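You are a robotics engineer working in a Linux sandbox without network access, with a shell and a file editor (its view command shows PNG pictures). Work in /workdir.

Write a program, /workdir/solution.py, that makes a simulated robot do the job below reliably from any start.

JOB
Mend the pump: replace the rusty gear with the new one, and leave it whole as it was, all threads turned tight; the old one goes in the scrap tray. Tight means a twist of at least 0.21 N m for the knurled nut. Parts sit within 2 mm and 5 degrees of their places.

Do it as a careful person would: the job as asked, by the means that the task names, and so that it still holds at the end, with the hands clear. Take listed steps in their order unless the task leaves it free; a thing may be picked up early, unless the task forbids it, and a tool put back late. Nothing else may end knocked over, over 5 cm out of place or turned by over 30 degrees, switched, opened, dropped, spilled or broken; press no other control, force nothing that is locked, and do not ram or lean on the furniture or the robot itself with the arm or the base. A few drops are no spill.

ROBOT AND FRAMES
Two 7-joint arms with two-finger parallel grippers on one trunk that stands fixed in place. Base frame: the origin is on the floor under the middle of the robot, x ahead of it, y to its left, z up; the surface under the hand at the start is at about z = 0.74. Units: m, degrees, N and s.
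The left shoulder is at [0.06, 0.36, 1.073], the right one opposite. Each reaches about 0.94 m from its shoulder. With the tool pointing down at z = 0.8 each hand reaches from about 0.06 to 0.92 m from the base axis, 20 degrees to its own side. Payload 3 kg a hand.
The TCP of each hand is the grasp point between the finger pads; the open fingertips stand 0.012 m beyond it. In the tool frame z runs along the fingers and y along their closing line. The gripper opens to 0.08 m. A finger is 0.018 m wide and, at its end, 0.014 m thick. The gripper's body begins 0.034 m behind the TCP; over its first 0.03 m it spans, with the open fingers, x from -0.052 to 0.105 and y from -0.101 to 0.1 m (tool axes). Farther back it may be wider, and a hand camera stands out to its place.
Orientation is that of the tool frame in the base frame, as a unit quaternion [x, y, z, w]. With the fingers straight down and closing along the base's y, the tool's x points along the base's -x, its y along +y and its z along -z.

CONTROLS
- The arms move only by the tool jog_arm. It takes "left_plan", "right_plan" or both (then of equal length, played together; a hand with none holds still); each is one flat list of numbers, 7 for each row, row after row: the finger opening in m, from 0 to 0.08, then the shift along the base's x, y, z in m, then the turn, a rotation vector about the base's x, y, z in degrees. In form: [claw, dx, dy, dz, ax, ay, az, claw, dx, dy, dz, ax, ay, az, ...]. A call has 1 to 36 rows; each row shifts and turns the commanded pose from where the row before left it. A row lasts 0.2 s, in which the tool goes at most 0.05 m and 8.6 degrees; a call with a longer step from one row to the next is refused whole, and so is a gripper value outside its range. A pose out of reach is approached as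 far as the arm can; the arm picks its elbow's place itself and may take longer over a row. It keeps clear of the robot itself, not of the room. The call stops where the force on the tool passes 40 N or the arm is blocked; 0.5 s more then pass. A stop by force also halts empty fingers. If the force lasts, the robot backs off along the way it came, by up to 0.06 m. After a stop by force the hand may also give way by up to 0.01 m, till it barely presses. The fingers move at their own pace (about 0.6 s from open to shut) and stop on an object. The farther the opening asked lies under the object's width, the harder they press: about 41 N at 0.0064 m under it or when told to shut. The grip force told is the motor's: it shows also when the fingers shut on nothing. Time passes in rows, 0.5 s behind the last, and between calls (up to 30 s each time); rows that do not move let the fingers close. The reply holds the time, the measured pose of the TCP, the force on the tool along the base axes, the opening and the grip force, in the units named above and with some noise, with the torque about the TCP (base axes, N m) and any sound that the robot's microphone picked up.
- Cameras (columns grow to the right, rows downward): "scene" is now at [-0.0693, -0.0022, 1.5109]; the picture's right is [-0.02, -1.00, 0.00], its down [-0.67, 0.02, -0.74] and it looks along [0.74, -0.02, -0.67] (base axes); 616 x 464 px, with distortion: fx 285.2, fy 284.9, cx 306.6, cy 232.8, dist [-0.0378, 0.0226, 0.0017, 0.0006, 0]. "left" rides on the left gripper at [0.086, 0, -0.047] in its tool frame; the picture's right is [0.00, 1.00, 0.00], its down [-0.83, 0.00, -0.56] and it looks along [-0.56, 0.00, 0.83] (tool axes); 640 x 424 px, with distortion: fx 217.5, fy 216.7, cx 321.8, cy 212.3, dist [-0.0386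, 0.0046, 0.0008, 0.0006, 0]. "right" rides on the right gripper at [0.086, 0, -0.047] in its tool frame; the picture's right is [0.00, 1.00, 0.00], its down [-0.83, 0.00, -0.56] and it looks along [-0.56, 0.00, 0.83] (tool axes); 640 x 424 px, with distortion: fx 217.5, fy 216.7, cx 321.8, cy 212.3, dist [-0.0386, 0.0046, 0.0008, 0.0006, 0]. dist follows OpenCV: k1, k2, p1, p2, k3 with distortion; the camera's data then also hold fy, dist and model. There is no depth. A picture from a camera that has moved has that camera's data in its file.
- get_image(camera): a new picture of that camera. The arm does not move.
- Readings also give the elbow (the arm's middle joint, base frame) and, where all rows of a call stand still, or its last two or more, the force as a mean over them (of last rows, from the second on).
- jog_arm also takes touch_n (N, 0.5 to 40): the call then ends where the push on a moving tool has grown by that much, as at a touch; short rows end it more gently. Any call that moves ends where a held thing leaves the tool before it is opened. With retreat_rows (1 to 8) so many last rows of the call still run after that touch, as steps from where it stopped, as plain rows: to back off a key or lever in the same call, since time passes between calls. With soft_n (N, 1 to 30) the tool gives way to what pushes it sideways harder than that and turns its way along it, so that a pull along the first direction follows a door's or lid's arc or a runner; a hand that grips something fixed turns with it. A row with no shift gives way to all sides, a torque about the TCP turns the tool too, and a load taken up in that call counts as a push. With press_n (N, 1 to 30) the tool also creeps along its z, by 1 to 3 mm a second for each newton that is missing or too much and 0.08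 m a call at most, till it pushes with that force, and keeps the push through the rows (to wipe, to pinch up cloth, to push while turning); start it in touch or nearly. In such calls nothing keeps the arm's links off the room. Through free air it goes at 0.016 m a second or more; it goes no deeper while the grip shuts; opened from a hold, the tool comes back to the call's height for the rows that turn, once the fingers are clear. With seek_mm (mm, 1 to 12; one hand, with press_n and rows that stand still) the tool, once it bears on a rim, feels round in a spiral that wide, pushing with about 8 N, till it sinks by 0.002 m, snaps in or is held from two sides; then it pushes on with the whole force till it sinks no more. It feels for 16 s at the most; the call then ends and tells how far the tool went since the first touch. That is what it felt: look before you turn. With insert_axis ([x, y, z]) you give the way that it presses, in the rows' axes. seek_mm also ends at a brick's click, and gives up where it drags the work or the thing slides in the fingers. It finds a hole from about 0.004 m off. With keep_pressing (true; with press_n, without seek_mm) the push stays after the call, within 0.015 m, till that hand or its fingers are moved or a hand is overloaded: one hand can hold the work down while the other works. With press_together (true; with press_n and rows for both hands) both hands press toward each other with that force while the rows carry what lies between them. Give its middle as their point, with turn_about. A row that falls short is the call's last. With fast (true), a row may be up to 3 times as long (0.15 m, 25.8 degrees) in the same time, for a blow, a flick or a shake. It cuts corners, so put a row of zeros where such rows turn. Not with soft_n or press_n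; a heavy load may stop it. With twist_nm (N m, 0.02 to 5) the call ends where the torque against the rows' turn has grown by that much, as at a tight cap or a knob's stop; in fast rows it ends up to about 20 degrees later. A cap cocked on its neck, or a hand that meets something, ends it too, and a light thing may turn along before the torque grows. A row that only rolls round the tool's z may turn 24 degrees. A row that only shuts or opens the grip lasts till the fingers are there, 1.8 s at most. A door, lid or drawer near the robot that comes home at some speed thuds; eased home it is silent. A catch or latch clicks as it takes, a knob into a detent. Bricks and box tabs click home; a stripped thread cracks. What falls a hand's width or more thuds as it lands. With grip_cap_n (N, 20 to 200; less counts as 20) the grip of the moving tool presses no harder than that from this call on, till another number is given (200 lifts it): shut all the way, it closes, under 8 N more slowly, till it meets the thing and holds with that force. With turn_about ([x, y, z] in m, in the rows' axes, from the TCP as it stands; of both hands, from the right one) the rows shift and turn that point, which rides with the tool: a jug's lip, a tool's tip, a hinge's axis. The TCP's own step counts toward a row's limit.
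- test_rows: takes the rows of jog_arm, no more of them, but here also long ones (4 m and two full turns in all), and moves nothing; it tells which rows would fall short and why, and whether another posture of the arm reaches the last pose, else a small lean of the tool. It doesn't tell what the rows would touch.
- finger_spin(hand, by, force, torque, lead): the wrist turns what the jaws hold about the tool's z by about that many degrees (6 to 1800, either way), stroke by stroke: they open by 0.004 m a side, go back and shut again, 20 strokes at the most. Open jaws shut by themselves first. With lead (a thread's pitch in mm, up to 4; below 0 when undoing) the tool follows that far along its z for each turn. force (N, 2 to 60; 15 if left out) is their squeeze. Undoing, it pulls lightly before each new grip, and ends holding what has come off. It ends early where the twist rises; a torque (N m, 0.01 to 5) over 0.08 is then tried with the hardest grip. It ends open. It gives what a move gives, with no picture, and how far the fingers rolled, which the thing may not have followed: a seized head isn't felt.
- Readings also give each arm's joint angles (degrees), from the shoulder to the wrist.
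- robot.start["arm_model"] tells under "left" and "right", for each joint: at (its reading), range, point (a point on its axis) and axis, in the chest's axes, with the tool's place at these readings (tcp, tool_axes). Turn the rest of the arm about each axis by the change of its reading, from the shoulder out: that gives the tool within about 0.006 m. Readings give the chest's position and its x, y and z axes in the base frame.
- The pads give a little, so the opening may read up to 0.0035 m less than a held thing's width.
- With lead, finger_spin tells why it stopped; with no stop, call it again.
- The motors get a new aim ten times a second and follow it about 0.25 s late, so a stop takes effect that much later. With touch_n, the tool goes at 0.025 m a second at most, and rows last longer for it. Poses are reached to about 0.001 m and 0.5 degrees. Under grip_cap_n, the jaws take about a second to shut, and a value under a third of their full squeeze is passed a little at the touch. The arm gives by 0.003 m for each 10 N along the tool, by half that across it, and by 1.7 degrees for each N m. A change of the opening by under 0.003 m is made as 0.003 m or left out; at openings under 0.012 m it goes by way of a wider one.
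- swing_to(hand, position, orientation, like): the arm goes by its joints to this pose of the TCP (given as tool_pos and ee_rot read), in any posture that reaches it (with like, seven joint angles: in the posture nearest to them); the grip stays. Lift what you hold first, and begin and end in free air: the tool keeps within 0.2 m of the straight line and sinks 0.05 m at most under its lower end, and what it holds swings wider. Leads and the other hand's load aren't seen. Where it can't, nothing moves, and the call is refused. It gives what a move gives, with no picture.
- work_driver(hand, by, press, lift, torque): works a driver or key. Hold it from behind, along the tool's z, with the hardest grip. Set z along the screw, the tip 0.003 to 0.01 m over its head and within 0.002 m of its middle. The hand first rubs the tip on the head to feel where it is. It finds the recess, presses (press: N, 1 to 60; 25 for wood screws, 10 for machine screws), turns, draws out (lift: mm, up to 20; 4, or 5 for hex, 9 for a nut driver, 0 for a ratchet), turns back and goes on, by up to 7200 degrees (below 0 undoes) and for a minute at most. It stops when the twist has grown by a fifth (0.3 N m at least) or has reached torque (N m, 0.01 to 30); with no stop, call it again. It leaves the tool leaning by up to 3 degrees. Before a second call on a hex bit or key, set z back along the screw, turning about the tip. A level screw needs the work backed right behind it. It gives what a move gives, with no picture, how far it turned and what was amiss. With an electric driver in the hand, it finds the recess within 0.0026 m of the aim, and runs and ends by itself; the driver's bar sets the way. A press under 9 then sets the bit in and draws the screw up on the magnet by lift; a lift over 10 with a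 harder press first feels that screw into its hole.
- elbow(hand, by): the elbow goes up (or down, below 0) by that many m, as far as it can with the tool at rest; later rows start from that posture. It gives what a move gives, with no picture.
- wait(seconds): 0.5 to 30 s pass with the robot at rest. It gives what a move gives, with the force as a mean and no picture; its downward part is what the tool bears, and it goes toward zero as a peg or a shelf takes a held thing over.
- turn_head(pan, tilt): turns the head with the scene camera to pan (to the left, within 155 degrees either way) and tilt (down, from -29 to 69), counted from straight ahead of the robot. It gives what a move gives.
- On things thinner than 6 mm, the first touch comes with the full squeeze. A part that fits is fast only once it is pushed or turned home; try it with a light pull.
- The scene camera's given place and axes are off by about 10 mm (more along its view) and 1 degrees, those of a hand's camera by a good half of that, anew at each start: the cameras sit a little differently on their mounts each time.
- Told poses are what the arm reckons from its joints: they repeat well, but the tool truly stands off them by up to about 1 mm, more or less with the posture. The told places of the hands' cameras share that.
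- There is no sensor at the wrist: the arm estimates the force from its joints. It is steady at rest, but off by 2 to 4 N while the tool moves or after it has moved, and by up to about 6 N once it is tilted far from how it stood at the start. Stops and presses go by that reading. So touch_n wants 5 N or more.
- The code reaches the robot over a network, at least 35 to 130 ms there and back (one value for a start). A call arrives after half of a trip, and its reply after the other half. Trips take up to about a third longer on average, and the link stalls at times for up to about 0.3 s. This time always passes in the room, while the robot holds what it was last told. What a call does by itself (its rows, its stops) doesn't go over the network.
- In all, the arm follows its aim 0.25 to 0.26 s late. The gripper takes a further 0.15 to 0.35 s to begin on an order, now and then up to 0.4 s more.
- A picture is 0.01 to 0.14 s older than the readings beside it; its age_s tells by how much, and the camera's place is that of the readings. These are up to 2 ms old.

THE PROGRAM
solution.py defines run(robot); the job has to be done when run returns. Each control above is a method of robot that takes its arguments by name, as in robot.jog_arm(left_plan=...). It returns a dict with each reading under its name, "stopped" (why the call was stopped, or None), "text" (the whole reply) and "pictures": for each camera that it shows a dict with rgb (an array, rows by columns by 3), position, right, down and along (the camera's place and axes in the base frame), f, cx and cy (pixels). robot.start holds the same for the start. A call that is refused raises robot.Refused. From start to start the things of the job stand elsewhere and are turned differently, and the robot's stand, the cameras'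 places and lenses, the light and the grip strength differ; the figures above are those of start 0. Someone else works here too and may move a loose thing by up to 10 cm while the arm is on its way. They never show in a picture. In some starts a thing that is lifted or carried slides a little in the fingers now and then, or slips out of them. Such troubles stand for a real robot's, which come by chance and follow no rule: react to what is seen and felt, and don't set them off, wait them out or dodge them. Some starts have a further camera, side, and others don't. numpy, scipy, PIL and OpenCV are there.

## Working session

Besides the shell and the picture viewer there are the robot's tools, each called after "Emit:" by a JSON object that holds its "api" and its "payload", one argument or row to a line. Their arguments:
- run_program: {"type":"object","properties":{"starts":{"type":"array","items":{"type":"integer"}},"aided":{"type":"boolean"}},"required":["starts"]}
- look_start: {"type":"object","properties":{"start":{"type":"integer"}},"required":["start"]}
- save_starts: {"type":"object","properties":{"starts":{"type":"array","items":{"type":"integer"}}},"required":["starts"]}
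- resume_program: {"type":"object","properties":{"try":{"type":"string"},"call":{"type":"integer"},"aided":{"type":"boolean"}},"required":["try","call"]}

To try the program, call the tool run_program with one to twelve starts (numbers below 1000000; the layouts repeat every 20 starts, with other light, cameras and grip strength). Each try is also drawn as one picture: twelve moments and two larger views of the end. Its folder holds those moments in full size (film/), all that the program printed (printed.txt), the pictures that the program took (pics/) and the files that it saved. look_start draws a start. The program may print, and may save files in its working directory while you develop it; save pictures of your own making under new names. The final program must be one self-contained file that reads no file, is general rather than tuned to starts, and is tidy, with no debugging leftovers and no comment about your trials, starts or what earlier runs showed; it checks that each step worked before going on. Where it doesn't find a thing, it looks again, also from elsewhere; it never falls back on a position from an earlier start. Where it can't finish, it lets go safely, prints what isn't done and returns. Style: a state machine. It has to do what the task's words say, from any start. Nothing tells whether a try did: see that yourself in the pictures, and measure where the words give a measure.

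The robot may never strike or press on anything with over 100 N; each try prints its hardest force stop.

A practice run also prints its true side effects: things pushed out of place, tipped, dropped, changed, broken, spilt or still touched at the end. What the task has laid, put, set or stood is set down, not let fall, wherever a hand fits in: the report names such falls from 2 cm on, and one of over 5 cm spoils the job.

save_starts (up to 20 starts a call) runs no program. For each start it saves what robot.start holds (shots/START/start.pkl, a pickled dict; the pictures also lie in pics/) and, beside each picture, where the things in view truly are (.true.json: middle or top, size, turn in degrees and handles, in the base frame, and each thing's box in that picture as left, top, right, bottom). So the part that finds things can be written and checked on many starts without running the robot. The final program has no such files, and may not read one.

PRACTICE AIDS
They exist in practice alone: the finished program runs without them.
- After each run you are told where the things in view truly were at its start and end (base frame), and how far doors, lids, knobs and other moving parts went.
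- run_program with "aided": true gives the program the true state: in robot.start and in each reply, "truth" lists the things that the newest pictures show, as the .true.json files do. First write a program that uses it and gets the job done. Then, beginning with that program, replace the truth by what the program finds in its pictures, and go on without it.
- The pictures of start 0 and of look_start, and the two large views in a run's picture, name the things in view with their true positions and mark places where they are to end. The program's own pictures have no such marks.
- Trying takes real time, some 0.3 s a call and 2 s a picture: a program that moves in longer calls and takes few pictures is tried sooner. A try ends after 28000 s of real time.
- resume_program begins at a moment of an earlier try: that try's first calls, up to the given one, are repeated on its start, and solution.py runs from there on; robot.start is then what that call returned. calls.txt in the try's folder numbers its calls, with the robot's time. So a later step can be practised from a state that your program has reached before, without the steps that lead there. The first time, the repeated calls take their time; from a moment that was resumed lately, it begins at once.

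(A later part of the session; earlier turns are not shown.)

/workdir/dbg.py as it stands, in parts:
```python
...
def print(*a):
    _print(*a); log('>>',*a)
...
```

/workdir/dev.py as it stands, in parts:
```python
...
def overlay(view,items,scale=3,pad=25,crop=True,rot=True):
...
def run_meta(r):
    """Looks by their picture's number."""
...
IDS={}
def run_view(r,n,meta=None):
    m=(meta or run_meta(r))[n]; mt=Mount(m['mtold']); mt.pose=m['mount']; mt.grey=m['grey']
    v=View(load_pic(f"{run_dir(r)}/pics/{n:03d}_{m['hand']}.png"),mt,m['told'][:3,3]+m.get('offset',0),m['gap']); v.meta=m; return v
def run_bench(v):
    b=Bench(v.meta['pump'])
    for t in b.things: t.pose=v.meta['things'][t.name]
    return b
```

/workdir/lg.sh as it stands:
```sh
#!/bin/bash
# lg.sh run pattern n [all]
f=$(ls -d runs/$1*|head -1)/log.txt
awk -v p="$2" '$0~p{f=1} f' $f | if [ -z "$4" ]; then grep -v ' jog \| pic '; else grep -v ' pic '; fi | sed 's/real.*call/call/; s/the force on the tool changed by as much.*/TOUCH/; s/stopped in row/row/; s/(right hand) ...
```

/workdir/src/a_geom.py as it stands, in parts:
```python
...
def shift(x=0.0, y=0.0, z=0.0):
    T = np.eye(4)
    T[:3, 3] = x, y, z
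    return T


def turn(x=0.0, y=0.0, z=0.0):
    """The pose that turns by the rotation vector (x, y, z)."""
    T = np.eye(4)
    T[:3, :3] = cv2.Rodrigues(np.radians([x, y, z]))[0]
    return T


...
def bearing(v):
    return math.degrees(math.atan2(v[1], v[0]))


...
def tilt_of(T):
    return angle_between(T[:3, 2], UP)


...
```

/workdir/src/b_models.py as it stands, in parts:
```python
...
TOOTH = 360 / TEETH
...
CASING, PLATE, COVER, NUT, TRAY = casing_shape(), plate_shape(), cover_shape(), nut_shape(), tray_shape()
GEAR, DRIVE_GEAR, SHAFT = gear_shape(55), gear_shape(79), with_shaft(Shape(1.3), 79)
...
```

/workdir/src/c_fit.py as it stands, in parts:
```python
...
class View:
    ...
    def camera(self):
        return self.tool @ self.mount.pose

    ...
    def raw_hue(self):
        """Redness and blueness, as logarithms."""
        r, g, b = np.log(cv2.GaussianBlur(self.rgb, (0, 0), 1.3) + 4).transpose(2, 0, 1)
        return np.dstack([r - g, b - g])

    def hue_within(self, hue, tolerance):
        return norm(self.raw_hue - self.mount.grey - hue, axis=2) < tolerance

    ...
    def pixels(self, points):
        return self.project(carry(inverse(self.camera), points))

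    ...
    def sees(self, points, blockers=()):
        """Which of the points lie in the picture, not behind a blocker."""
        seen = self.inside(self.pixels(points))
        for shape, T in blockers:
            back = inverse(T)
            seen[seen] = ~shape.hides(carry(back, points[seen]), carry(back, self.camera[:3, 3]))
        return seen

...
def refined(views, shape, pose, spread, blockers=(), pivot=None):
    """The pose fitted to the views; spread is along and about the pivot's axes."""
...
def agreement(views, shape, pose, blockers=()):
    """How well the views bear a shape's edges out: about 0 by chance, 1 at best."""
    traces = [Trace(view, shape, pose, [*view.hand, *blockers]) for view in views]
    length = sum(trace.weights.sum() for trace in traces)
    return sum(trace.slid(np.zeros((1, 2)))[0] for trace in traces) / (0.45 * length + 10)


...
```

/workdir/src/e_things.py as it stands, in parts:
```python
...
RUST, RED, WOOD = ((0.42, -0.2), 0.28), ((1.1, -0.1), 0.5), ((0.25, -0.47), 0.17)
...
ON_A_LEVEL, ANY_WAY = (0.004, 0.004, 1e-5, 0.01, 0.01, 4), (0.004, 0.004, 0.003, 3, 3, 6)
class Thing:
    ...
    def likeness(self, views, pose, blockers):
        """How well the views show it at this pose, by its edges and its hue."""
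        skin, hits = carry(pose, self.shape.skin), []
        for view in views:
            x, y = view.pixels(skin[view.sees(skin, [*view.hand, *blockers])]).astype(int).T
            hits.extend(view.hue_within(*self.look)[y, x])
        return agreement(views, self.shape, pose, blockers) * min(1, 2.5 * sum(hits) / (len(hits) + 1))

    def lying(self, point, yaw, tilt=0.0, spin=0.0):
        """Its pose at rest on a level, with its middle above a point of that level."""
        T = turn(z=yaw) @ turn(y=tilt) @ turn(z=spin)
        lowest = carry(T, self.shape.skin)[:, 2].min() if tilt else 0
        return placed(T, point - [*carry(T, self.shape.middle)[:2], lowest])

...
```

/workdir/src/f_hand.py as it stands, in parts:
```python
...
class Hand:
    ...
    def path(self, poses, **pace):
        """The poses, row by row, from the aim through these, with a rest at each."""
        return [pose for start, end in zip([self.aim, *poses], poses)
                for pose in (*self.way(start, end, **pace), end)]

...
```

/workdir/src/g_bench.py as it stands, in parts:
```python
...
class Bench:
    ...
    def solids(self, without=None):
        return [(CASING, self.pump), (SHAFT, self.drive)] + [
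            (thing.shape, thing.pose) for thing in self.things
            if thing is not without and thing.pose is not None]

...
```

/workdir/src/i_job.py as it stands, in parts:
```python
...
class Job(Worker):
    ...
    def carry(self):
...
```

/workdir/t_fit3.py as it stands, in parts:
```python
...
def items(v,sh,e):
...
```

View /workdir/runs/019_start0/film.png

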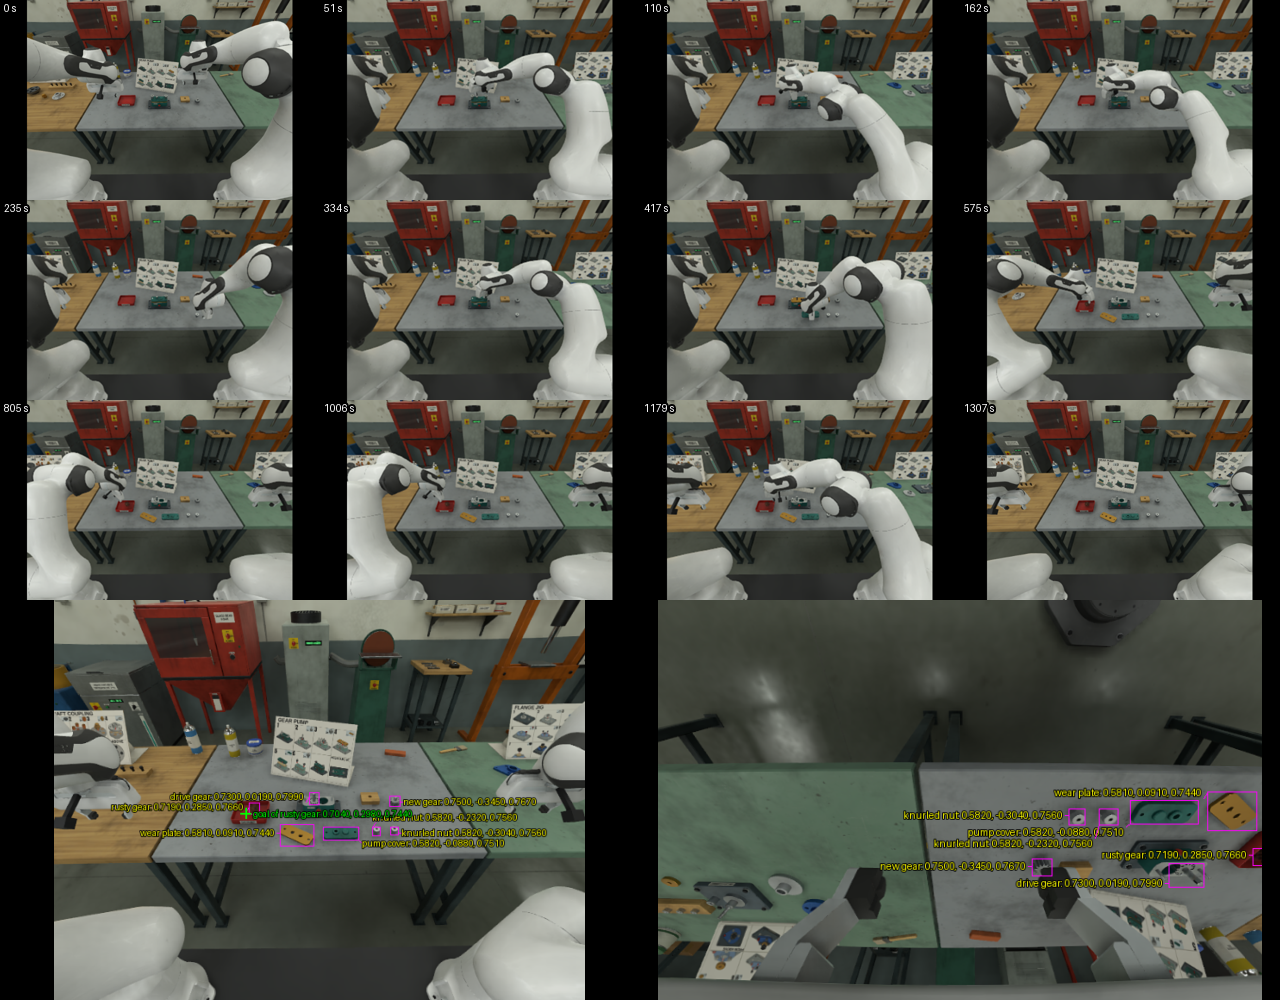

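```bash
cd /workdir && grep -B7 -A3 'Trouble in LOWER: the right' runs/019_start1/log.txt | cut -c1-230; echo; grep 'identify new' runs/019_start1/log.txt | cut -c1-200 | awk 'NR<=10||/truth-est \[ ?-?[0-3]\./' | head -34; echo; ./lg.sh 019_start13 'LOWER cover SEAT' 22
```

```text
 418.9 == CARRY far nut TABLE real 386 cpu 84 call 160
 423.9    jog r 20  (482.0,-331.7,781.5) yaw 179.7 lean [-0.2  0.7] gap 27.2 F [ 1.1 -0.8  0. ] err [-0.1  0.2  0.2] elb 1.31 
 423.9    pic 162 right
 423.9   load far nut grip change [ 0.3 -0.1 -0.2] [-0. -0.  0.] (482.3,-331.7,755.2) tilt 0.1 yaw -134.4 0.81@1 0.80@1 0.80@1  | truth-est [-0.3 -0.3  0.1] tilt 1 yaw 41.0 target-miss [ 0.2  0.2 15.3]
 423.9 == LOWER far nut TABLE real 393 cpu 85 call 162
 425.9    jog r 5  (482.1,-331.6,781.5) yaw 179.7 lean [-0.2  0.7] gap 27.2 F [ 1.1 -0.8  0. ] err [0.3 0.3 0.4] elb 1.31 
 428.6    jog r 12 {'touch_n': 6} (480.6,-331.3,766.6) yaw 179.7 lean [-0.2  0.7] gap 27.2 F [ 0.3 -0.7 -0.1] err [0. 0. 0.] elb 1.3 STOP stopped in row 11 (right hand): the force on the tool passed its limit at 40 N (the readings
 428.6 >> Trouble in LOWER: the right hand stopped in row 11 (right hand): the force on the tool passed its limit at 40 N (the readings are from after the stop); the commanded pose is now the measured one
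 428.6 == RECOVER far nut TABLE real 397 cpu 85 call 164
 428.6 == LIFT far nut TABLE real 397 cpu 85 call 164
 430.2    jog r 5  (481.1,-331.4,781.7) yaw 179.7 lean [-0.2  0.7] gap 27.2 F [ 0.9 -0.9 -0.2] err [ 0.5 -0.1  0.2] elb 1.31 

  76.8   identify new gear 0.36 near [ 666.1 -251.9  767.3] (693.9,-260.2,760.9) tilt 89.6 yaw -95.8 0.36@90 0.35@90 0.32@90 25.1s  | truth-est [-0.5  0.3  1.1] tilt 90 yaw 86.0 
 111.7   identify new gear 0.42 near [ 666.5 -258.3  760.9] (693.6,-260.2,762.5) tilt 91.4 yaw -88.7 0.42@91 0.41@91 0.38@89 36.0s  | truth-est [-0.3  0.4  0.3] tilt 90 yaw 86.0 
 612.1   identify new gear 0.41 near [ 666.3 -258.4  761.7] (694.1,-260.2,762.5) tilt 90.3 yaw -93.1 0.41@90 0.40@90 0.40@90 21.2s  | truth-est [-0.8  0.2 -0.2] tilt 90 yaw 86.0 
 643.2   identify new gear 0.37 near [ 666.8 -258.2  762.2] (693.9,-260.3,762.2) tilt 91.1 yaw -89.5 0.37@91 0.37@91 0.36@92 30.7s  | truth-est [-0.6  0.5  0.5] tilt 90 yaw 86.0 
 687.6   identify new gear 0.16 near [ 830.1 -163.9  767.3] (870.3,-176.9,758.5) tilt 90.4 yaw -88.0 0.16@90 0.16@90 0.15@90 21.5s  | truth-est [-176.9  -80.7    3.8] tilt 90 yaw 86.0 
 720.0   identify new gear 0.25 near [ 874.1 -295.9  767.3] (890.6,-309.3,760.5) tilt 88.4 yaw -95.8 0.25@88 0.25@88 0.24@92 36.6s  | truth-est [-197.2   51.8    1. ] tilt 90 yaw 86.0 
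 766.4   identify new gear 0.13 near [ 863.2 -309.8  761. ] (861.8,-292.2,746.0) tilt 44.0 yaw 19.3 0.13@44 0.11@131 0.10@128 41.4s  | truth-est [-215.    34.    -3.6] tilt 90 yaw 86.0 
 805.1   identify new gear 0.41 near [ 650.1 -259.9  767.3] (694.2,-260.6,761.9) tilt 90.9 yaw -91.5 0.41@91 0.24@92 0.22@69 21.7s  | truth-est [-0.9  0.4  0.7] tilt 90 yaw 86.0 
 841.9   identify new gear 0.30 near [ 666.9 -258.4  761.3] (693.8,-260.2,762.6) tilt 91.3 yaw -87.5 0.30@91 0.28@90 0.23@90 32.0s  | truth-est [-0.5  0.6  0.2] tilt 90 yaw 86.0 
 881.1   identify new gear 0.21 near [ 878.1 -363.9  767.3] (881.6,-417.6,763.9) tilt 97.5 yaw -165.3 0.21@97 0.20@110 0.18@91 20.0s  | truth-est [-221.4  133.1    1.8] tilt 90 yaw 86.0 
1317.0   identify new gear 0.37 near [ 666.3 -258.4  761.7] (693.7,-260.4,761.7) tilt 90.3 yaw -93.3 0.37@91 0.37@90 0.36@90 26.9s  | truth-est [-0.4  0.4  0.7] tilt 90 yaw 86.0 
1358.1   identify new gear 0.31 near [ 666.4 -258.4  761.3] (693.8,-260.4,762.0) tilt 90.8 yaw -91.2 0.31@91 0.31@91 0.30@91 41.4s  | truth-est [-0.5  0.5  0.6] tilt 90 yaw 86.0 
1431.2   identify new gear 0.43 near [ 650.1 -259.9  767.3] (694.1,-260.6,762.0) tilt 91.1 yaw -90.8 0.43@91 0.37@91 0.22@89 26.7s  | truth-est [-0.8  0.4  0.7] tilt 90 yaw 86.0 
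1473.1   identify new gear 0.28 near [ 666.8 -258.4  761.3] (693.9,-260.2,761.6) tilt 90.4 yaw -92.4 0.28@90 0.27@91 0.27@91 36.3s  | truth-est [-0.6  0.4  0.8] tilt 90 yaw 86.0 
2012.2   identify new gear 0.38 near [ 666.3 -258.4  761.7] (693.9,-260.4,761.8) tilt 91.3 yaw -89.9 0.38@91 0.37@90 0.36@91 26.6s  | truth-est [-0.6  0.3  1. ] tilt 90 yaw 86.0 
2046.7   identify new gear 0.37 near [ 666.6 -258.3  761. ] (693.5,-260.7,762.7) tilt 91.3 yaw -89.6 0.37@91 0.31@90 0.29@92 40.9s  | truth-est [-0.2  0.5  0.1] tilt 90 yaw 86.0 
2755.2   identify new gear 0.43 near [ 666.3 -258.4  761.7] (694.0,-260.2,761.5) tilt 89.6 yaw -95.6 0.43@90 0.41@90 0.40@90 24.5s  | truth-est [-0.6  0.3  0.5] tilt 90 yaw 86.0 
2789.0   identify new gear 0.43 near [ 666.6 -258.3  761.5] (693.9,-260.4,761.4) tilt 90.0 yaw -93.8 0.43@90 0.42@90 0.42@90 35.9s  | truth-est [-0.5  0.6  0.9] tilt 90 yaw 86.0 
2863.3   identify new gear 0.53 near [602.6  63.5 763.4] (585.4,72.5,743.8) tilt 43.8 yaw -11.3 0.53@44 0.2s  | truth-est [-0.1 -1.2  0.5] tilt 44 yaw -81.0 
2937.2   identify new gear 0.75 near [ 746.1 -152.2  767.5] (746.6,-152.1,740.1) tilt 0.3 yaw 75.5 0.75@0 0.1s  | truth-est [-0.5 -0.  -0.5] tilt 0 yaw 20.0 
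2984.3   identify new gear 0.90 near [ 629.7 -119.6  786.6] (630.3,-119.2,758.8) tilt 0.2 yaw 104.0 0.90@0 0.2s  | truth-est [-0.  -0.   0.8] tilt 0 yaw 48.0 seat-miss [ 0.1  0.2 -0.1]

 844.8 == LOWER cover SEAT call 333
 854.8 load cover grip change [-0.1 0.1 0. ] [-0. 0. -0.1] (680.7,-0.1,802.1) tilt 0.2 yaw 89.9 0.50@0 0.40@0 0.30@1 | truth-est [-0.7 0.1 0.6] tilt 0 yaw -90.0 target-miss [ 0.4 0. -0.1]
 854.8 == RELEASE cover SEAT call 338
 857.8 == LOCATE cover SEAT call 340
 862.9 anchor [ 0.1 -0.3 0.4]
 869.3 identify cover 0.50 near [680.7 -0.1 812.4] (679.6,-0.2,816.1) tilt 176.4 yaw -90.3 0.50@176 0.49@176 0.45@0 25.5s | truth-est [-0.2 0.2 7.2] tilt 0 yaw -90.0 seat-miss [-0.7 -0. 13.9]
 905.5 anchor [-0.2 -0. 0.1]
 905.5 identify cover 0.48 near [680.2 -0.2 805.8] (681.2,-0.2,816.3) tilt 178.9 yaw 89.6 0.48@179 0.47@179 0.47@0 32.4s | truth-est [-1. 0.2 7.1] tilt 0 yaw -90.0 seat-miss [ 0.9 -0.1 14.1]
 905.5 == CHOOSE cover SEAT call 348
 905.5 == PLAN cover SEAT call 348
 905.5 >> Trouble in PLAN: no hand can take the cover as it lies
 905.5 == RECOVER cover TABLE call 348
 905.5 == CHOOSE cover TABLE call 348
 905.5 == LOCATE cover SEAT call 348
 939.6 anchor [ 0.3 0.3 -0.2]
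 946.0 identify cover 0.48 near [681. -0.2 805.9] (679.5,-0.0,816.1) tilt 176.7 yaw -90.2 0.48@177 0.47@176 0.46@180 27.1s | truth-est [-0.1 0. 7.2] tilt 0 yaw -90.0 seat-miss [-0.8 0.1 13.9]
 983.8 anchor [-0.2 -0.3 0.2]
 983.8 identify cover 0.49 near [680.1 -0. 805.8] (681.1,-0.1,816.2) tilt 179.0 yaw 89.6 0.49@179 0.49@179 0.48@179 31.7s | truth-est [-1. 0.1 7.1] tilt 0 yaw -90.0 seat-miss [ 0.8 0.1 14. ]
 983.8 == CHOOSE cover SEAT call 356
 983.8 == PLAN cover SEAT call 356
 983.8 >> Trouble in PLAN: no hand can take the cover as it lies
 983.8 == RECOVER cover TABLE call 356
```

```bash
cd /workdir && ./lg.sh 019_start2 'GRASP wear plate SEAT' 48 a | cut -c1-200; echo; ./lg.sh 019_start1 'CARRY cover SEAT' 20 a | cut -c1-200;  echo; ./lg.sh 019_start1 'CARRY new gear SEAT' 20 a | cut -c1-200
```

```text
 629.9 == GRASP wear plate SEAT call 283
 633.8 jog r 13 (481.2,30.7,775.8) yaw 89.8 lean [-0.1 0.4] gap 80.0 F [ 1.2 -1.1 1.4] err [-0.5 0.5 0.7] elb 1.29 
 633.8 confirm wear plate True (481.9,30.3,740.0) tilt 0.0 yaw 89.5 0.74@0 | truth-est [ 0.1 -0.3 -0.1] tilt 0 yaw -90.0
 635.0 jog r 2 (481.2,30.7,775.9) yaw 89.4 lean [-0.1 0.4] gap 80.0 F [ 1. -1.3 1.2] err [-0.6 0.4 0.8] elb 1.29 
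 637.4 jog r 9 {'touch_n': 8} (481.9,31.4,753.8) yaw 89.4 lean [-0.1 0.4] gap 80.0 F [ 1.1 -0.6 0.8] err [0.1 1.1 0.2] elb 1.28 
 638.4 jog r 2 (481.8,31.4,753.9) yaw 89.4 lean [-0.1 0.4] gap 80.0 F [ 1.2 -0.2 0.8] err [-0. 1.1 0.3] elb 1.28 
 639.2 jog r 1 (481.5,30.5,753.7) yaw 89.4 lean [-0.1 0.4] gap 80.0 F [1.2 0.2 0.5] err [-0.3 0.2 0.1] elb 1.28 
 641.1 jog r 2 (481.5,30.4,753.8) yaw 89.4 lean [-0.1 0.4] gap 57.5 F [-0.2 -0.1 1.1] err [-0.3 0.1 0.2] elb 1.28 
 641.1 == LIFT wear plate SEAT call 290
 642.7 jog r 5 (481.4,29.9,769.2) yaw 89.4 lean [-0.1 0.4] gap 57.5 F [ 1.9 0. -6.2] err [-0.4 -0.4 0.1] elb 1.29 
 642.7 == CARRY wear plate SEAT call 291
 647.4 jog r 19 (629.5,-99.5,867.3) yaw 89.8 lean [0. 0.3] gap 57.5 F [ 1.7 1.1 -4.5] err [-0.5 -0.4 0.4] elb 1.31 
 647.4 anchor [-0.4 -0.1 -0.2]
 647.4 load wear plate grip change [ 0.3 -0.1 0. ] [ 0. -0. -0.1] (629.2,-100.0,853.3) tilt 0.4 yaw 90.0 0.80@1 0.80@0 0.64@0 | truth-est [-0.2 -0. -0.4] tilt 0 yaw -90.0 target-miss [-0.8 -0.7 59.3]
 647.4 == LOWER wear plate SEAT call 293
 649.4 jog r 5 (629.2,-99.5,867.1) yaw 89.8 lean [0. 0.3] gap 57.5 F [ 1.9 1.1 -4.4] err [-0.7 -0.6 0.2] elb 1.31 
 650.2 jog r 1 (630.1,-98.6,866.7) yaw 89.8 lean [0. 0.3] gap 57.5 F [ 1.7 0.1 -5.3] err [ 0.2 0.3 -0.2] elb 1.31 
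 653.3 jog r 34 {'touch_n': 6} (630.2,-98.9,849.4) yaw 89.8 lean [0. 0.3] gap 57.5 F [ 1.8 0.5 -4.4] err [0. 0. 0.] elb 1.3 STOP row 12 TOUCH
 653.3 anchor [ 0.1 -0.3 0. ]
 653.3 load wear plate grip change [-0.2 -0. 0. ] [ 0. -0.8 0. ] (630.3,-99.3,835.6) tilt 0.9 yaw 89.9 0.81@1 0.63@0 0.56@1 | truth-est [-0.4 -0.6 0.3] tilt 1 yaw -90.0 target-miss [ 0.3 -0.1 41.7]
 653.3 >> The wear plate stops 41.7 mm above its place.
 655.5 jog r 6 (630.5,-99.6,866.3) yaw 89.8 lean [0. 0.3] gap 57.5 F [ 1.7 0.7 -6.3] err [ 0.2 -0.5 0.4] elb 1.31 
 655.5 == LOWER wear plate SEAT call 298
 657.1 jog r 5 (630.2,-98.9,867.3) yaw 89.8 lean [-0.6 0. ] gap 57.5 F [ 0.9 0.6 -5.3] err [ 0.3 -0.1 0.4] elb 1.31 
 660.1 jog r 34 {'touch_n': 6} (630.2,-99.1,850.0) yaw 89.8 lean [-0.6 0. ] gap 57.5 F [ 1.5 -0.6 -5.1] err [0. 0. 0.] elb 1.3 STOP row 12 TOUCH
 660.1 anchor [ 0. 0.1 -0.1]
 660.1 load wear plate grip change [ 0.1 -0. 0.1] [ 0. -0. 0.] (630.4,-99.4,836.0) tilt 0.3 yaw 89.9 0.81@1 0.81@1 0.80@0 | truth-est [-0.4 -0.6 -0.1] tilt 1 yaw -90.0 target-miss [ 0.4 -0.2 42. ]
 660.1 >> The wear plate stops 42.0 mm above its place.
 662.3 jog r 6 (630.1,-98.1,865.9) yaw 89.8 lean [-0.6 0. ] gap 57.5 F [ 0.7 0.3 -5.9] err [-0.1 0.9 -0.4] elb 1.31 
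 662.3 == LOWER wear plate SEAT call 302
 663.9 jog r 5 (629.8,-98.3,866.3) yaw 89.9 lean [-1.1 0. ] gap 57.5 F [ 1.5 0.3 -5.4] err [-0. 0.5 -0.7] elb 1.31 
 664.7 jog r 1 (629.3,-98.3,866.8) yaw 89.9 lean [-1.1 0. ] gap 57.5 F [ 1.9 0.7 -5.4] err [-0.5 0.5 -0.2] elb 1.31 
 665.5 jog r 1 (629.3,-98.5,866.6) yaw 89.9 lean [-1.1 0. ] gap 57.5 F [ 2. 1.1 -5.5] err [-0.5 0.3 -0.4] elb 1.31 
 666.3 jog r 1 (630.5,-99.7,867.0) yaw 89.9 lean [-1.1 0. ] gap 57.5 F [ 1.8 1.5 -6. ] err [ 0.7 -0.9 0. ] elb 1.31 
 667.1 jog r 1 (629.6,-98.2,867.2) yaw 89.9 lean [-1.1 0. ] gap 57.5 F [ 2.7 1. -6.4] err [-0.2 0.6 0.2] elb 1.31 
 674.2 jog r 34 {'touch_n': 6} (630.2,-98.9,808.5) yaw 89.9 lean [-1.1 0. ] gap 57.5 F [ 0.6 -1.4 -4. ] err [0. 0. 0.] elb 1.28 STOP row 32 TOUCH
 674.2 anchor [-0.3 0.1 0.2]
 674.2 load wear plate grip change [-0.1 0.1 0.1] [ 0. -0. -0.] (630.0,-99.3,794.7) tilt 0.2 yaw 90.0 0.80@0 0.80@0 0.77@0 | truth-est [-0. -0.7 0.2] tilt 0 yaw -90.0 target-miss [ 0.1 -0.1 0.7]
 674.2 == RELEASE wear plate SEAT call 309
 675.8 jog r 1 (629.7,-98.3,809.0) yaw 89.9 lean [-1.1 0. ] gap 78.4 F [ 1.5 -0.1 0.8] err [-0.2 0.5 0.3] elb 1.28 
 677.4 jog r 5 (629.2,-98.5,830.5) yaw 89.9 lean [-1.1 0. ] gap 78.4 F [ 2.1 0. -0.6] err [-0.7 0.3 0.2] elb 1.29 
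 677.4 == LOCATE wear plate SEAT call 311
 682.4 jog r 21 (593.6,-115.1,878.9) yaw 198.2 lean [-0.1 -0.1] gap 78.4 F [0.7 1.4 0.4] err [-0. 0.8 0.1] elb 1.33 
 682.4 anchor [ 0.3 0.2 -0.1]
 686.6 jog r 17 (593.9,-115.4,879.0) yaw 121.2 lean [0.4 0.2] gap 78.4 F [0.3 0.8 1.5] err [0.3 0.5 0.3] elb 1.33 
 686.6 anchor [-0.2 0.2 0.1]
 686.6 identify wear plate 0.83 near [630. -99.3 798.8] (630.1,-98.8,794.0) tilt 0.3 yaw 90.0 0.83@0 0.1s | truth-est [-0. -1.2 -0.1] tilt 0 yaw -90.0 seat-miss [0.1 0.4 0. ]
 686.6 == CHOOSE wear plate SEAT call 315

3062.9 == CARRY cover SEAT call 660
3067.2 jog r 17 (629.9,-99.8,866.6) yaw 90.3 lean [ 0.1 -0.2] gap 57.2 F [ 0.2 -1.2 -1.1] err [-0.2 -0. -0.2] elb 1.31 
3067.2 anchor [-0.3 0.6 0.3]
3067.2 load cover grip change [-0.1 -0.1 0.5] [ 0. -0. 0.1] (629.8,-99.1,850.8) tilt 0.3 yaw 90.2 0.63@1 0.62@1 0.56@0 | truth-est [0.2 0.1 0.9] tilt 0 yaw -90.0 target-miss [-0.3 0.7 48.9]
3067.2 == LOWER cover SEAT call 662
3069.3 jog r 5 (629.6,-99.2,867.0) yaw 90.3 lean [ 0.1 -0.2] gap 57.2 F [ 0.1 -1.2 -1.1] err [-0.4 0.6 -0.3] elb 1.31 
3070.2 jog r 1 (630.2,-99.8,867.3) yaw 90.3 lean [ 0.1 -0.2] gap 57.2 F [-0.2 -1.3 -1.7] err [0.2 0. 0. ] elb 1.31 
3073.2 jog r 29 {'touch_n': 6} (630.2,-99.9,851.4) yaw 90.3 lean [ 0.1 -0.2] gap 57.2 F [-0.3 -0.5 -2. ] err [0. 0. 0.] elb 1.3 STOP row 12 TOUCH
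3073.2 anchor [ 0.1 -0.1 -0.1]
3073.2 load cover grip change [-0.2 0. -0.3] [ 0. -1. -0.1] (630.5,-99.9,835.4) tilt 1.0 yaw 90.2 0.63@1 0.63@1 0.48@0 | truth-est [0.6 0.1 0.3] tilt 1 yaw -90.0 target-miss [ 0.4 -0. 33.5]
3073.2 >> The cover stops 33.5 mm above its place.
3075.5 jog r 6 (630.7,-100.4,867.8) yaw 90.3 lean [ 0.1 -0.2] gap 57.2 F [ 0.4 -0.8 -3.2] err [ 0.4 -0.3 0.2] elb 1.31 
3075.5 == LOWER cover SEAT call 667
3077.2 jog r 5 (630.5,-100.1,866.9) yaw 90.3 lean [-1.1 0.1] gap 57.2 F [ 0.5 -0.4 -2.2] err [ 0.5 -0.3 -0.1] elb 1.31 
3078.0 jog r 1 (630.5,-100.1,866.9) yaw 90.3 lean [-1.1 0.1] gap 57.2 F [ 0.4 -0.4 -2.2] err [ 0.5 -0.3 -0.1] elb 1.31 
3078.8 jog r 1 (629.9,-99.1,866.6) yaw 90.3 lean [-1.1 0.1] gap 57.2 F [ 0.8 -0.5 -2.6] err [-0.1 0.7 -0.4] elb 1.31 
3079.6 jog r 1 (629.6,-100.3,867.9) yaw 90.3 lean [-1.1 0.1] gap 57.2 F [ 0.8 0.1 -2.8] err [-0.4 -0.5 0.9] elb 1.31 
3080.4 jog r 1 (629.2,-99.9,867.4) yaw 90.3 lean [-1.1 0.1] gap 57.2 F [ 0.9 0.3 -3.1] err [-0.8 -0.1 0.4] elb 1.31 
3086.7 jog r 29 {'touch_n': 6} (630.1,-100.2,818.2) yaw 90.3 lean [-0.8 -0. ] gap 57.2 F [-0.8 -0.5 -1.4] err [0. 0. 0.] elb 1.29 STOP row 28 TOUCH
3086.7 anchor [-0.1 0.1 0.1]

2881.7 == CARRY new gear SEAT call 572
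2886.9 jog r 21 (630.7,-119.3,887.9) yaw 62.7 lean [ 21.2 -10.6] gap 13.6 F [-0.1 -0.6 -1.5] err [ 0.6 0.1 -0.2] elb 1.33 
2886.9 anchor [ 0.1 -0.9 0.2]
2886.9 load new gear grip change [ 0.6 -0. -0.6] [0. 0. 0.3] (630.3,-120.9,837.4) tilt 0.3 yaw 76.0 0.36@0 0.36@0 0.35@1 | truth-est [ 0.6 0.7 -0.8] tilt 0 yaw 22.0 target-miss [ 0.2 -1.6 78.5]
2886.9 teeth -89.82872987409989
2886.9 == LOWER new gear SEAT call 574
2890.3 jog r 5 (630.4,-119.1,887.5) yaw 62.7 lean [ 21.2 -10.6] gap 13.6 F [-0.2 -0.6 -2.2] err [ 0.1 -0.4 -0.3] elb 1.33 
2891.1 jog r 1 (630.7,-118.1,888.2) yaw 62.7 lean [ 21.2 -10.6] gap 13.6 F [-0.6 -0.5 -2. ] err [0.4 0.6 0.4] elb 1.33 
2891.9 jog r 1 (629.9,-118.7,887.8) yaw 62.7 lean [ 21.2 -10.6] gap 13.6 F [-0.4 0.1 -1.3] err [-0.4 -0. -0. ] elb 1.33 
2892.7 jog r 1 (629.9,-118.7,887.8) yaw 62.7 lean [ 21.2 -10.6] gap 13.6 F [-0.4 0.1 -1.3] err [-0.4 -0. -0. ] elb 1.33 
2893.5 jog r 1 (630.8,-118.0,887.9) yaw 62.7 lean [ 21.2 -10.6] gap 13.6 F [-0.6 -0.2 -0.9] err [0.5 0.7 0.1] elb 1.33 
2900.7 jog r 44 {'touch_n': 6} (630.3,-118.7,829.8) yaw 62.7 lean [ 21.3 -11. ] gap 13.6 F [-2.3 -2. -0.2] err [0. 0. 0.] elb 1.3 STOP row 33 TOUCH
2900.7 anchor [ 0.4 -0.2 -0.6]
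2900.7 load new gear grip change [0. 0. 0.] [0. 0. 0.] (630.1,-119.3,779.1) tilt 0.2 yaw 76.0 0.27@1 0.26@0 0.25@14 | truth-est [ 0.9 0.1 -0.5] tilt 0 yaw 22.0 target-miss [-0. 0.1 20.2]
2900.7 >> Trouble in LOWER: the new gear does not show in the fingers
2900.7 == RECOVER new gear SEAT call 581
2900.7 == LIFT new gear TABLE call 581
2905.3 jog r 11 (630.8,-118.3,889.0) yaw 62.7 lean [ 21.4 -11. ] gap 13.6 F [ 1.2 0.3 -1.5] err [0.1 0.6 0.3] elb 1.33 
2905.3 == CARRY new gear TABLE call 582
2909.0 jog r 14 (747.3,-151.9,815.8) yaw 60.4 lean [ 20.4 -11.9] gap 13.6 F [-0.2 -0.3 0.1] err [ 1. -0.5 -0. ] elb 1.24 
```

```bash
cd /workdir && cat > t_g2.py <<'E'
from dev import *
np.set_printoptions(precision=1,suppress=True,linewidth=190)
r='019_start1'; M=run_meta(r); I=[x for x in IDS[r] if x[0]=='new gear']; ims=[]
for name,ns,pt,old in (I[0],I[2],I[3]):
    V=[run_view(r,n,M) for n in ns[-2:]]; b=run_bench(V[-1]); th=b.new; bl=b.solids(th)
    best=[]
    for spin in np.arange(0,TOOTH,TOOTH/6):
        for yaw in (-96,-94,-92,-90):
            p=th.lying(np.array([.666,-.258,.74]),0,90,spin)
            p=th.lying(np.array([.666,-.258,.74]),yaw+270,90,spin)
            p=refined(V,GEAR,p,ANY_WAY,bl); best.append((th.likeness(V,p,bl),agreement(V,GEAR,p,bl),spin,yaw,p))
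    best.sort(key=lambda x:-x[0]); print(ns,[np.round(x[:4],2).tolist() for x in best[:4]]); p=best[0][4]; print(carry(p,GEAR.middle)*1e3,bearing(p[:3,2]),tilt_of(p))
    for v in V:
        im=overlay(v,[(GEAR,p,[*v.hand,*bl])],scale=6,pad=12); s=min(600/im.shape[1],500/im.shape[0]); im=cv2.resize(im,None,fx=s,fy=s,interpolation=cv2.INTER_AREA); o=np.zeros((500,600,3),np.uint8); o[:im.shape[0],:im.shape[1]]=im; ims.append(o)
cv2.imwrite('/tmp/v.png',np.vstack([np.hstack(ims[:3]),np.hstack(ims[3:])]))
E
python3 t_g2.py
```

```text
[32, 35] [[0.39, 0.39, 9.23, -90.0], [0.38, 0.38, 9.23, -92.0], [0.37, 0.37, 13.85, -90.0], [0.37, 0.37, 13.85, -94.0]]
[ 666.5 -258.1  761. ] 176.23124719399013 90.80819187387901
[291, 294] [[0.36, 0.36, 13.85, -92.0], [0.35, 0.35, 13.85, -94.0], [0.35, 0.35, 13.85, -96.0], [0.34, 0.34, 9.23, -94.0]]
[ 666.1 -258.2  761.9] 175.76181965505617 89.60773970297295
[294, 296, 298] [[0.42, 0.42, 9.23, -94.0], [0.42, 0.42, 9.23, -96.0], [0.42, 0.42, 9.23, -92.0], [0.41, 0.41, 9.23, -90.0]]
[ 666.2 -258.4  762.1] 176.08352530885824 91.21670512051229
```

View /tmp/v.png

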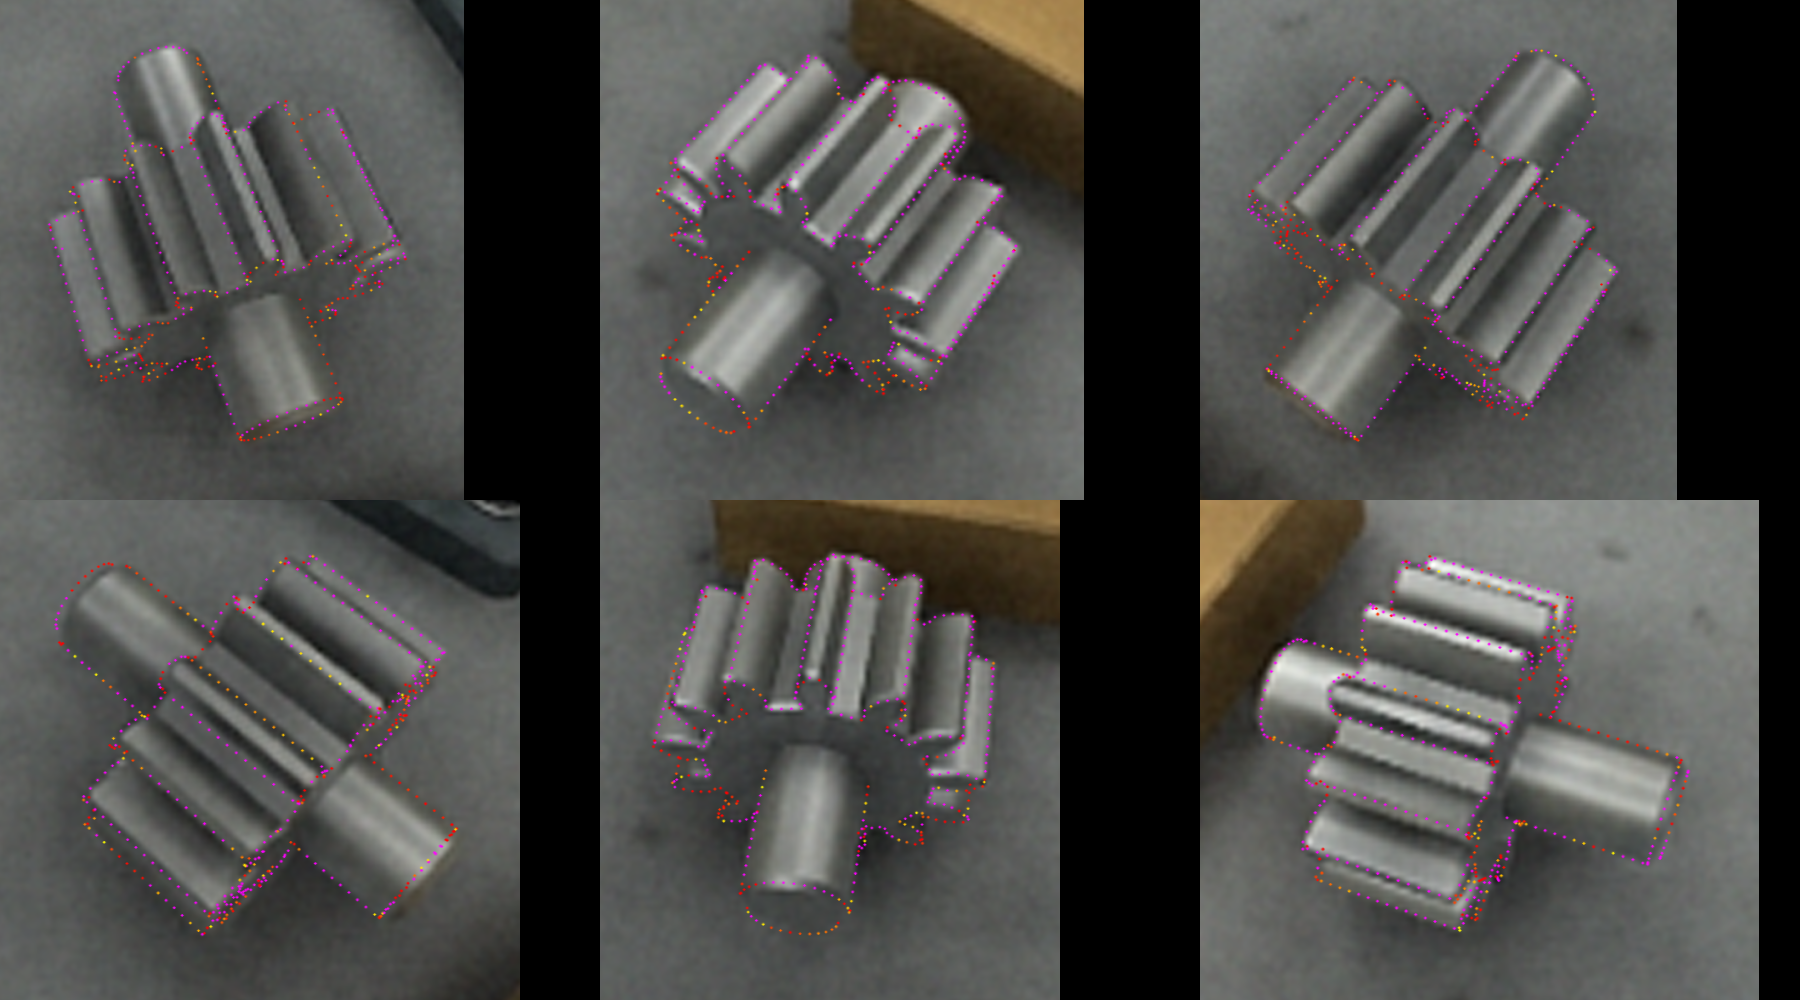

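```bash
cd /workdir && cat > t_tray.py <<'E'
from dev import *
np.set_printoptions(precision=2,suppress=True,linewidth=190)
for d in sorted(glob.glob('runs/019*')+glob.glob('runs/018_start[37]')+glob.glob('runs/015*')):
    r=os.path.basename(d); M=run_meta(r); out=[]
    for n,m in list(M.items())[:160]:
        t=[t for t in (m.get('truth') or []) if t['name']=='scrap tray']
        if not t or m['pump'] is None or n<30: continue
        v=run_view(r,n,M); T=shift(*t[0]['centre'][:2],0.74)@turn(z=90)
        if norm(v.camera[:3,3]-T[:3,3])>0.3: continue
        b=run_bench(v); bl=b.solids(b.tray); skin=carry(T,TRAY.skin); s=v.sees(skin,[*v.hand,*bl])
        if s.mean()<0.5: continue
        x,y=v.pixels(skin[s]).astype(int).T; h=v.raw_hue[y,x]-v.mount.grey
        out.append(f"{n}: a{agreement([v],TRAY,T,bl):.2f} l{b.tray.likeness([v],T,bl):.2f} {np.median(h,0)} in{v.hue_within(*RED)[y,x].mean():.2f}")
    print(r,*out[:4],sep=' | ')
E
python3 t_tray.py
```

```text
015_start3 | 267: a0.29 l0.29 [ 0.87 -0.1 ] in0.68 | 270: a0.28 l0.28 [ 0.85 -0.11] in0.67 | 275: a0.43 l0.43 [ 1.18 -0.1 ] in0.74 | 277: a0.30 l0.30 [ 1.13 -0.09] in0.79
015_start4 | 276: a0.23 l0.23 [ 0.96 -0.11] in0.66 | 279: a0.06 l0.06 [ 1.   -0.11] in0.67 | 283: a0.55 l0.55 [ 1.14 -0.09] in0.74 | 285: a0.30 l0.30 [ 1.09 -0.09] in0.76
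015_start5 | 271: a0.24 l0.24 [ 0.86 -0.1 ] in0.68 | 275: a-0.08 l-0.08 [ 0.83 -0.13] in0.62 | 279: a0.48 l0.48 [ 1.17 -0.1 ] in0.73 | 281: a0.40 l0.40 [ 1.15 -0.1 ] in0.76
015_start9 | 285: a0.44 l0.44 [ 0.91 -0.1 ] in0.68 | 289: a0.33 l0.33 [ 1.03 -0.1 ] in0.71 | 293: a0.41 l0.41 [ 1.03 -0.08] in0.77 | 295: a0.54 l0.54 [ 1.19 -0.09] in0.71
018_start3 | 298: a0.40 l0.40 [ 1.02 -0.07] in0.80 | 302: a0.45 l0.45 [ 1.03 -0.07] in0.86 | 336: a0.41 l0.41 [ 1.02 -0.08] in0.80 | 339: a0.43 l0.43 [ 1.06 -0.08] in0.82
018_start7 | 275: a0.42 l0.42 [ 0.98 -0.07] in0.88 | 278: a0.50 l0.50 [ 1.12 -0.09] in0.87 | 294: a0.34 l0.34 [ 0.87 -0.06] in0.82 | 296: a0.34 l0.34 [ 1.11 -0.08] in0.84
019_start0 | 278: a0.27 l0.27 [ 0.97 -0.11] in0.64 | 285: a0.24 l0.24 [ 1.07 -0.11] in0.61 | 288: a0.22 l0.22 [ 1.06 -0.11] in0.60 | 291: a0.27 l0.27 [ 1.03 -0.13] in0.64
019_start1 | 276: a0.27 l0.27 [ 0.88 -0.1 ] in0.69 | 280: a0.14 l0.14 [ 0.84 -0.13] in0.65 | 285: a0.65 l0.65 [ 1.15 -0.1 ] in0.74 | 288: a0.34 l0.34 [ 1.18 -0.11] in0.68
019_start13 | 41: a0.28 l0.28 [ 1.16 -0.11] in0.92 | 46: a0.29 l0.29 [ 1.07 -0.08] in0.88 | 293: a0.27 l0.27 [ 1.04 -0.08] in0.71 | 296: a0.26 l0.26 [ 1.06 -0.08] in0.75
019_start2 | 269: a0.03 l0.03 [ 0.85 -0.08] in0.75 | 274: a0.04 l0.04 [ 0.8 -0.1] in0.70 | 279: a0.54 l0.54 [ 1.13 -0.09] in0.86 | 282: a0.17 l0.17 [ 1.09 -0.09] in0.88
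```

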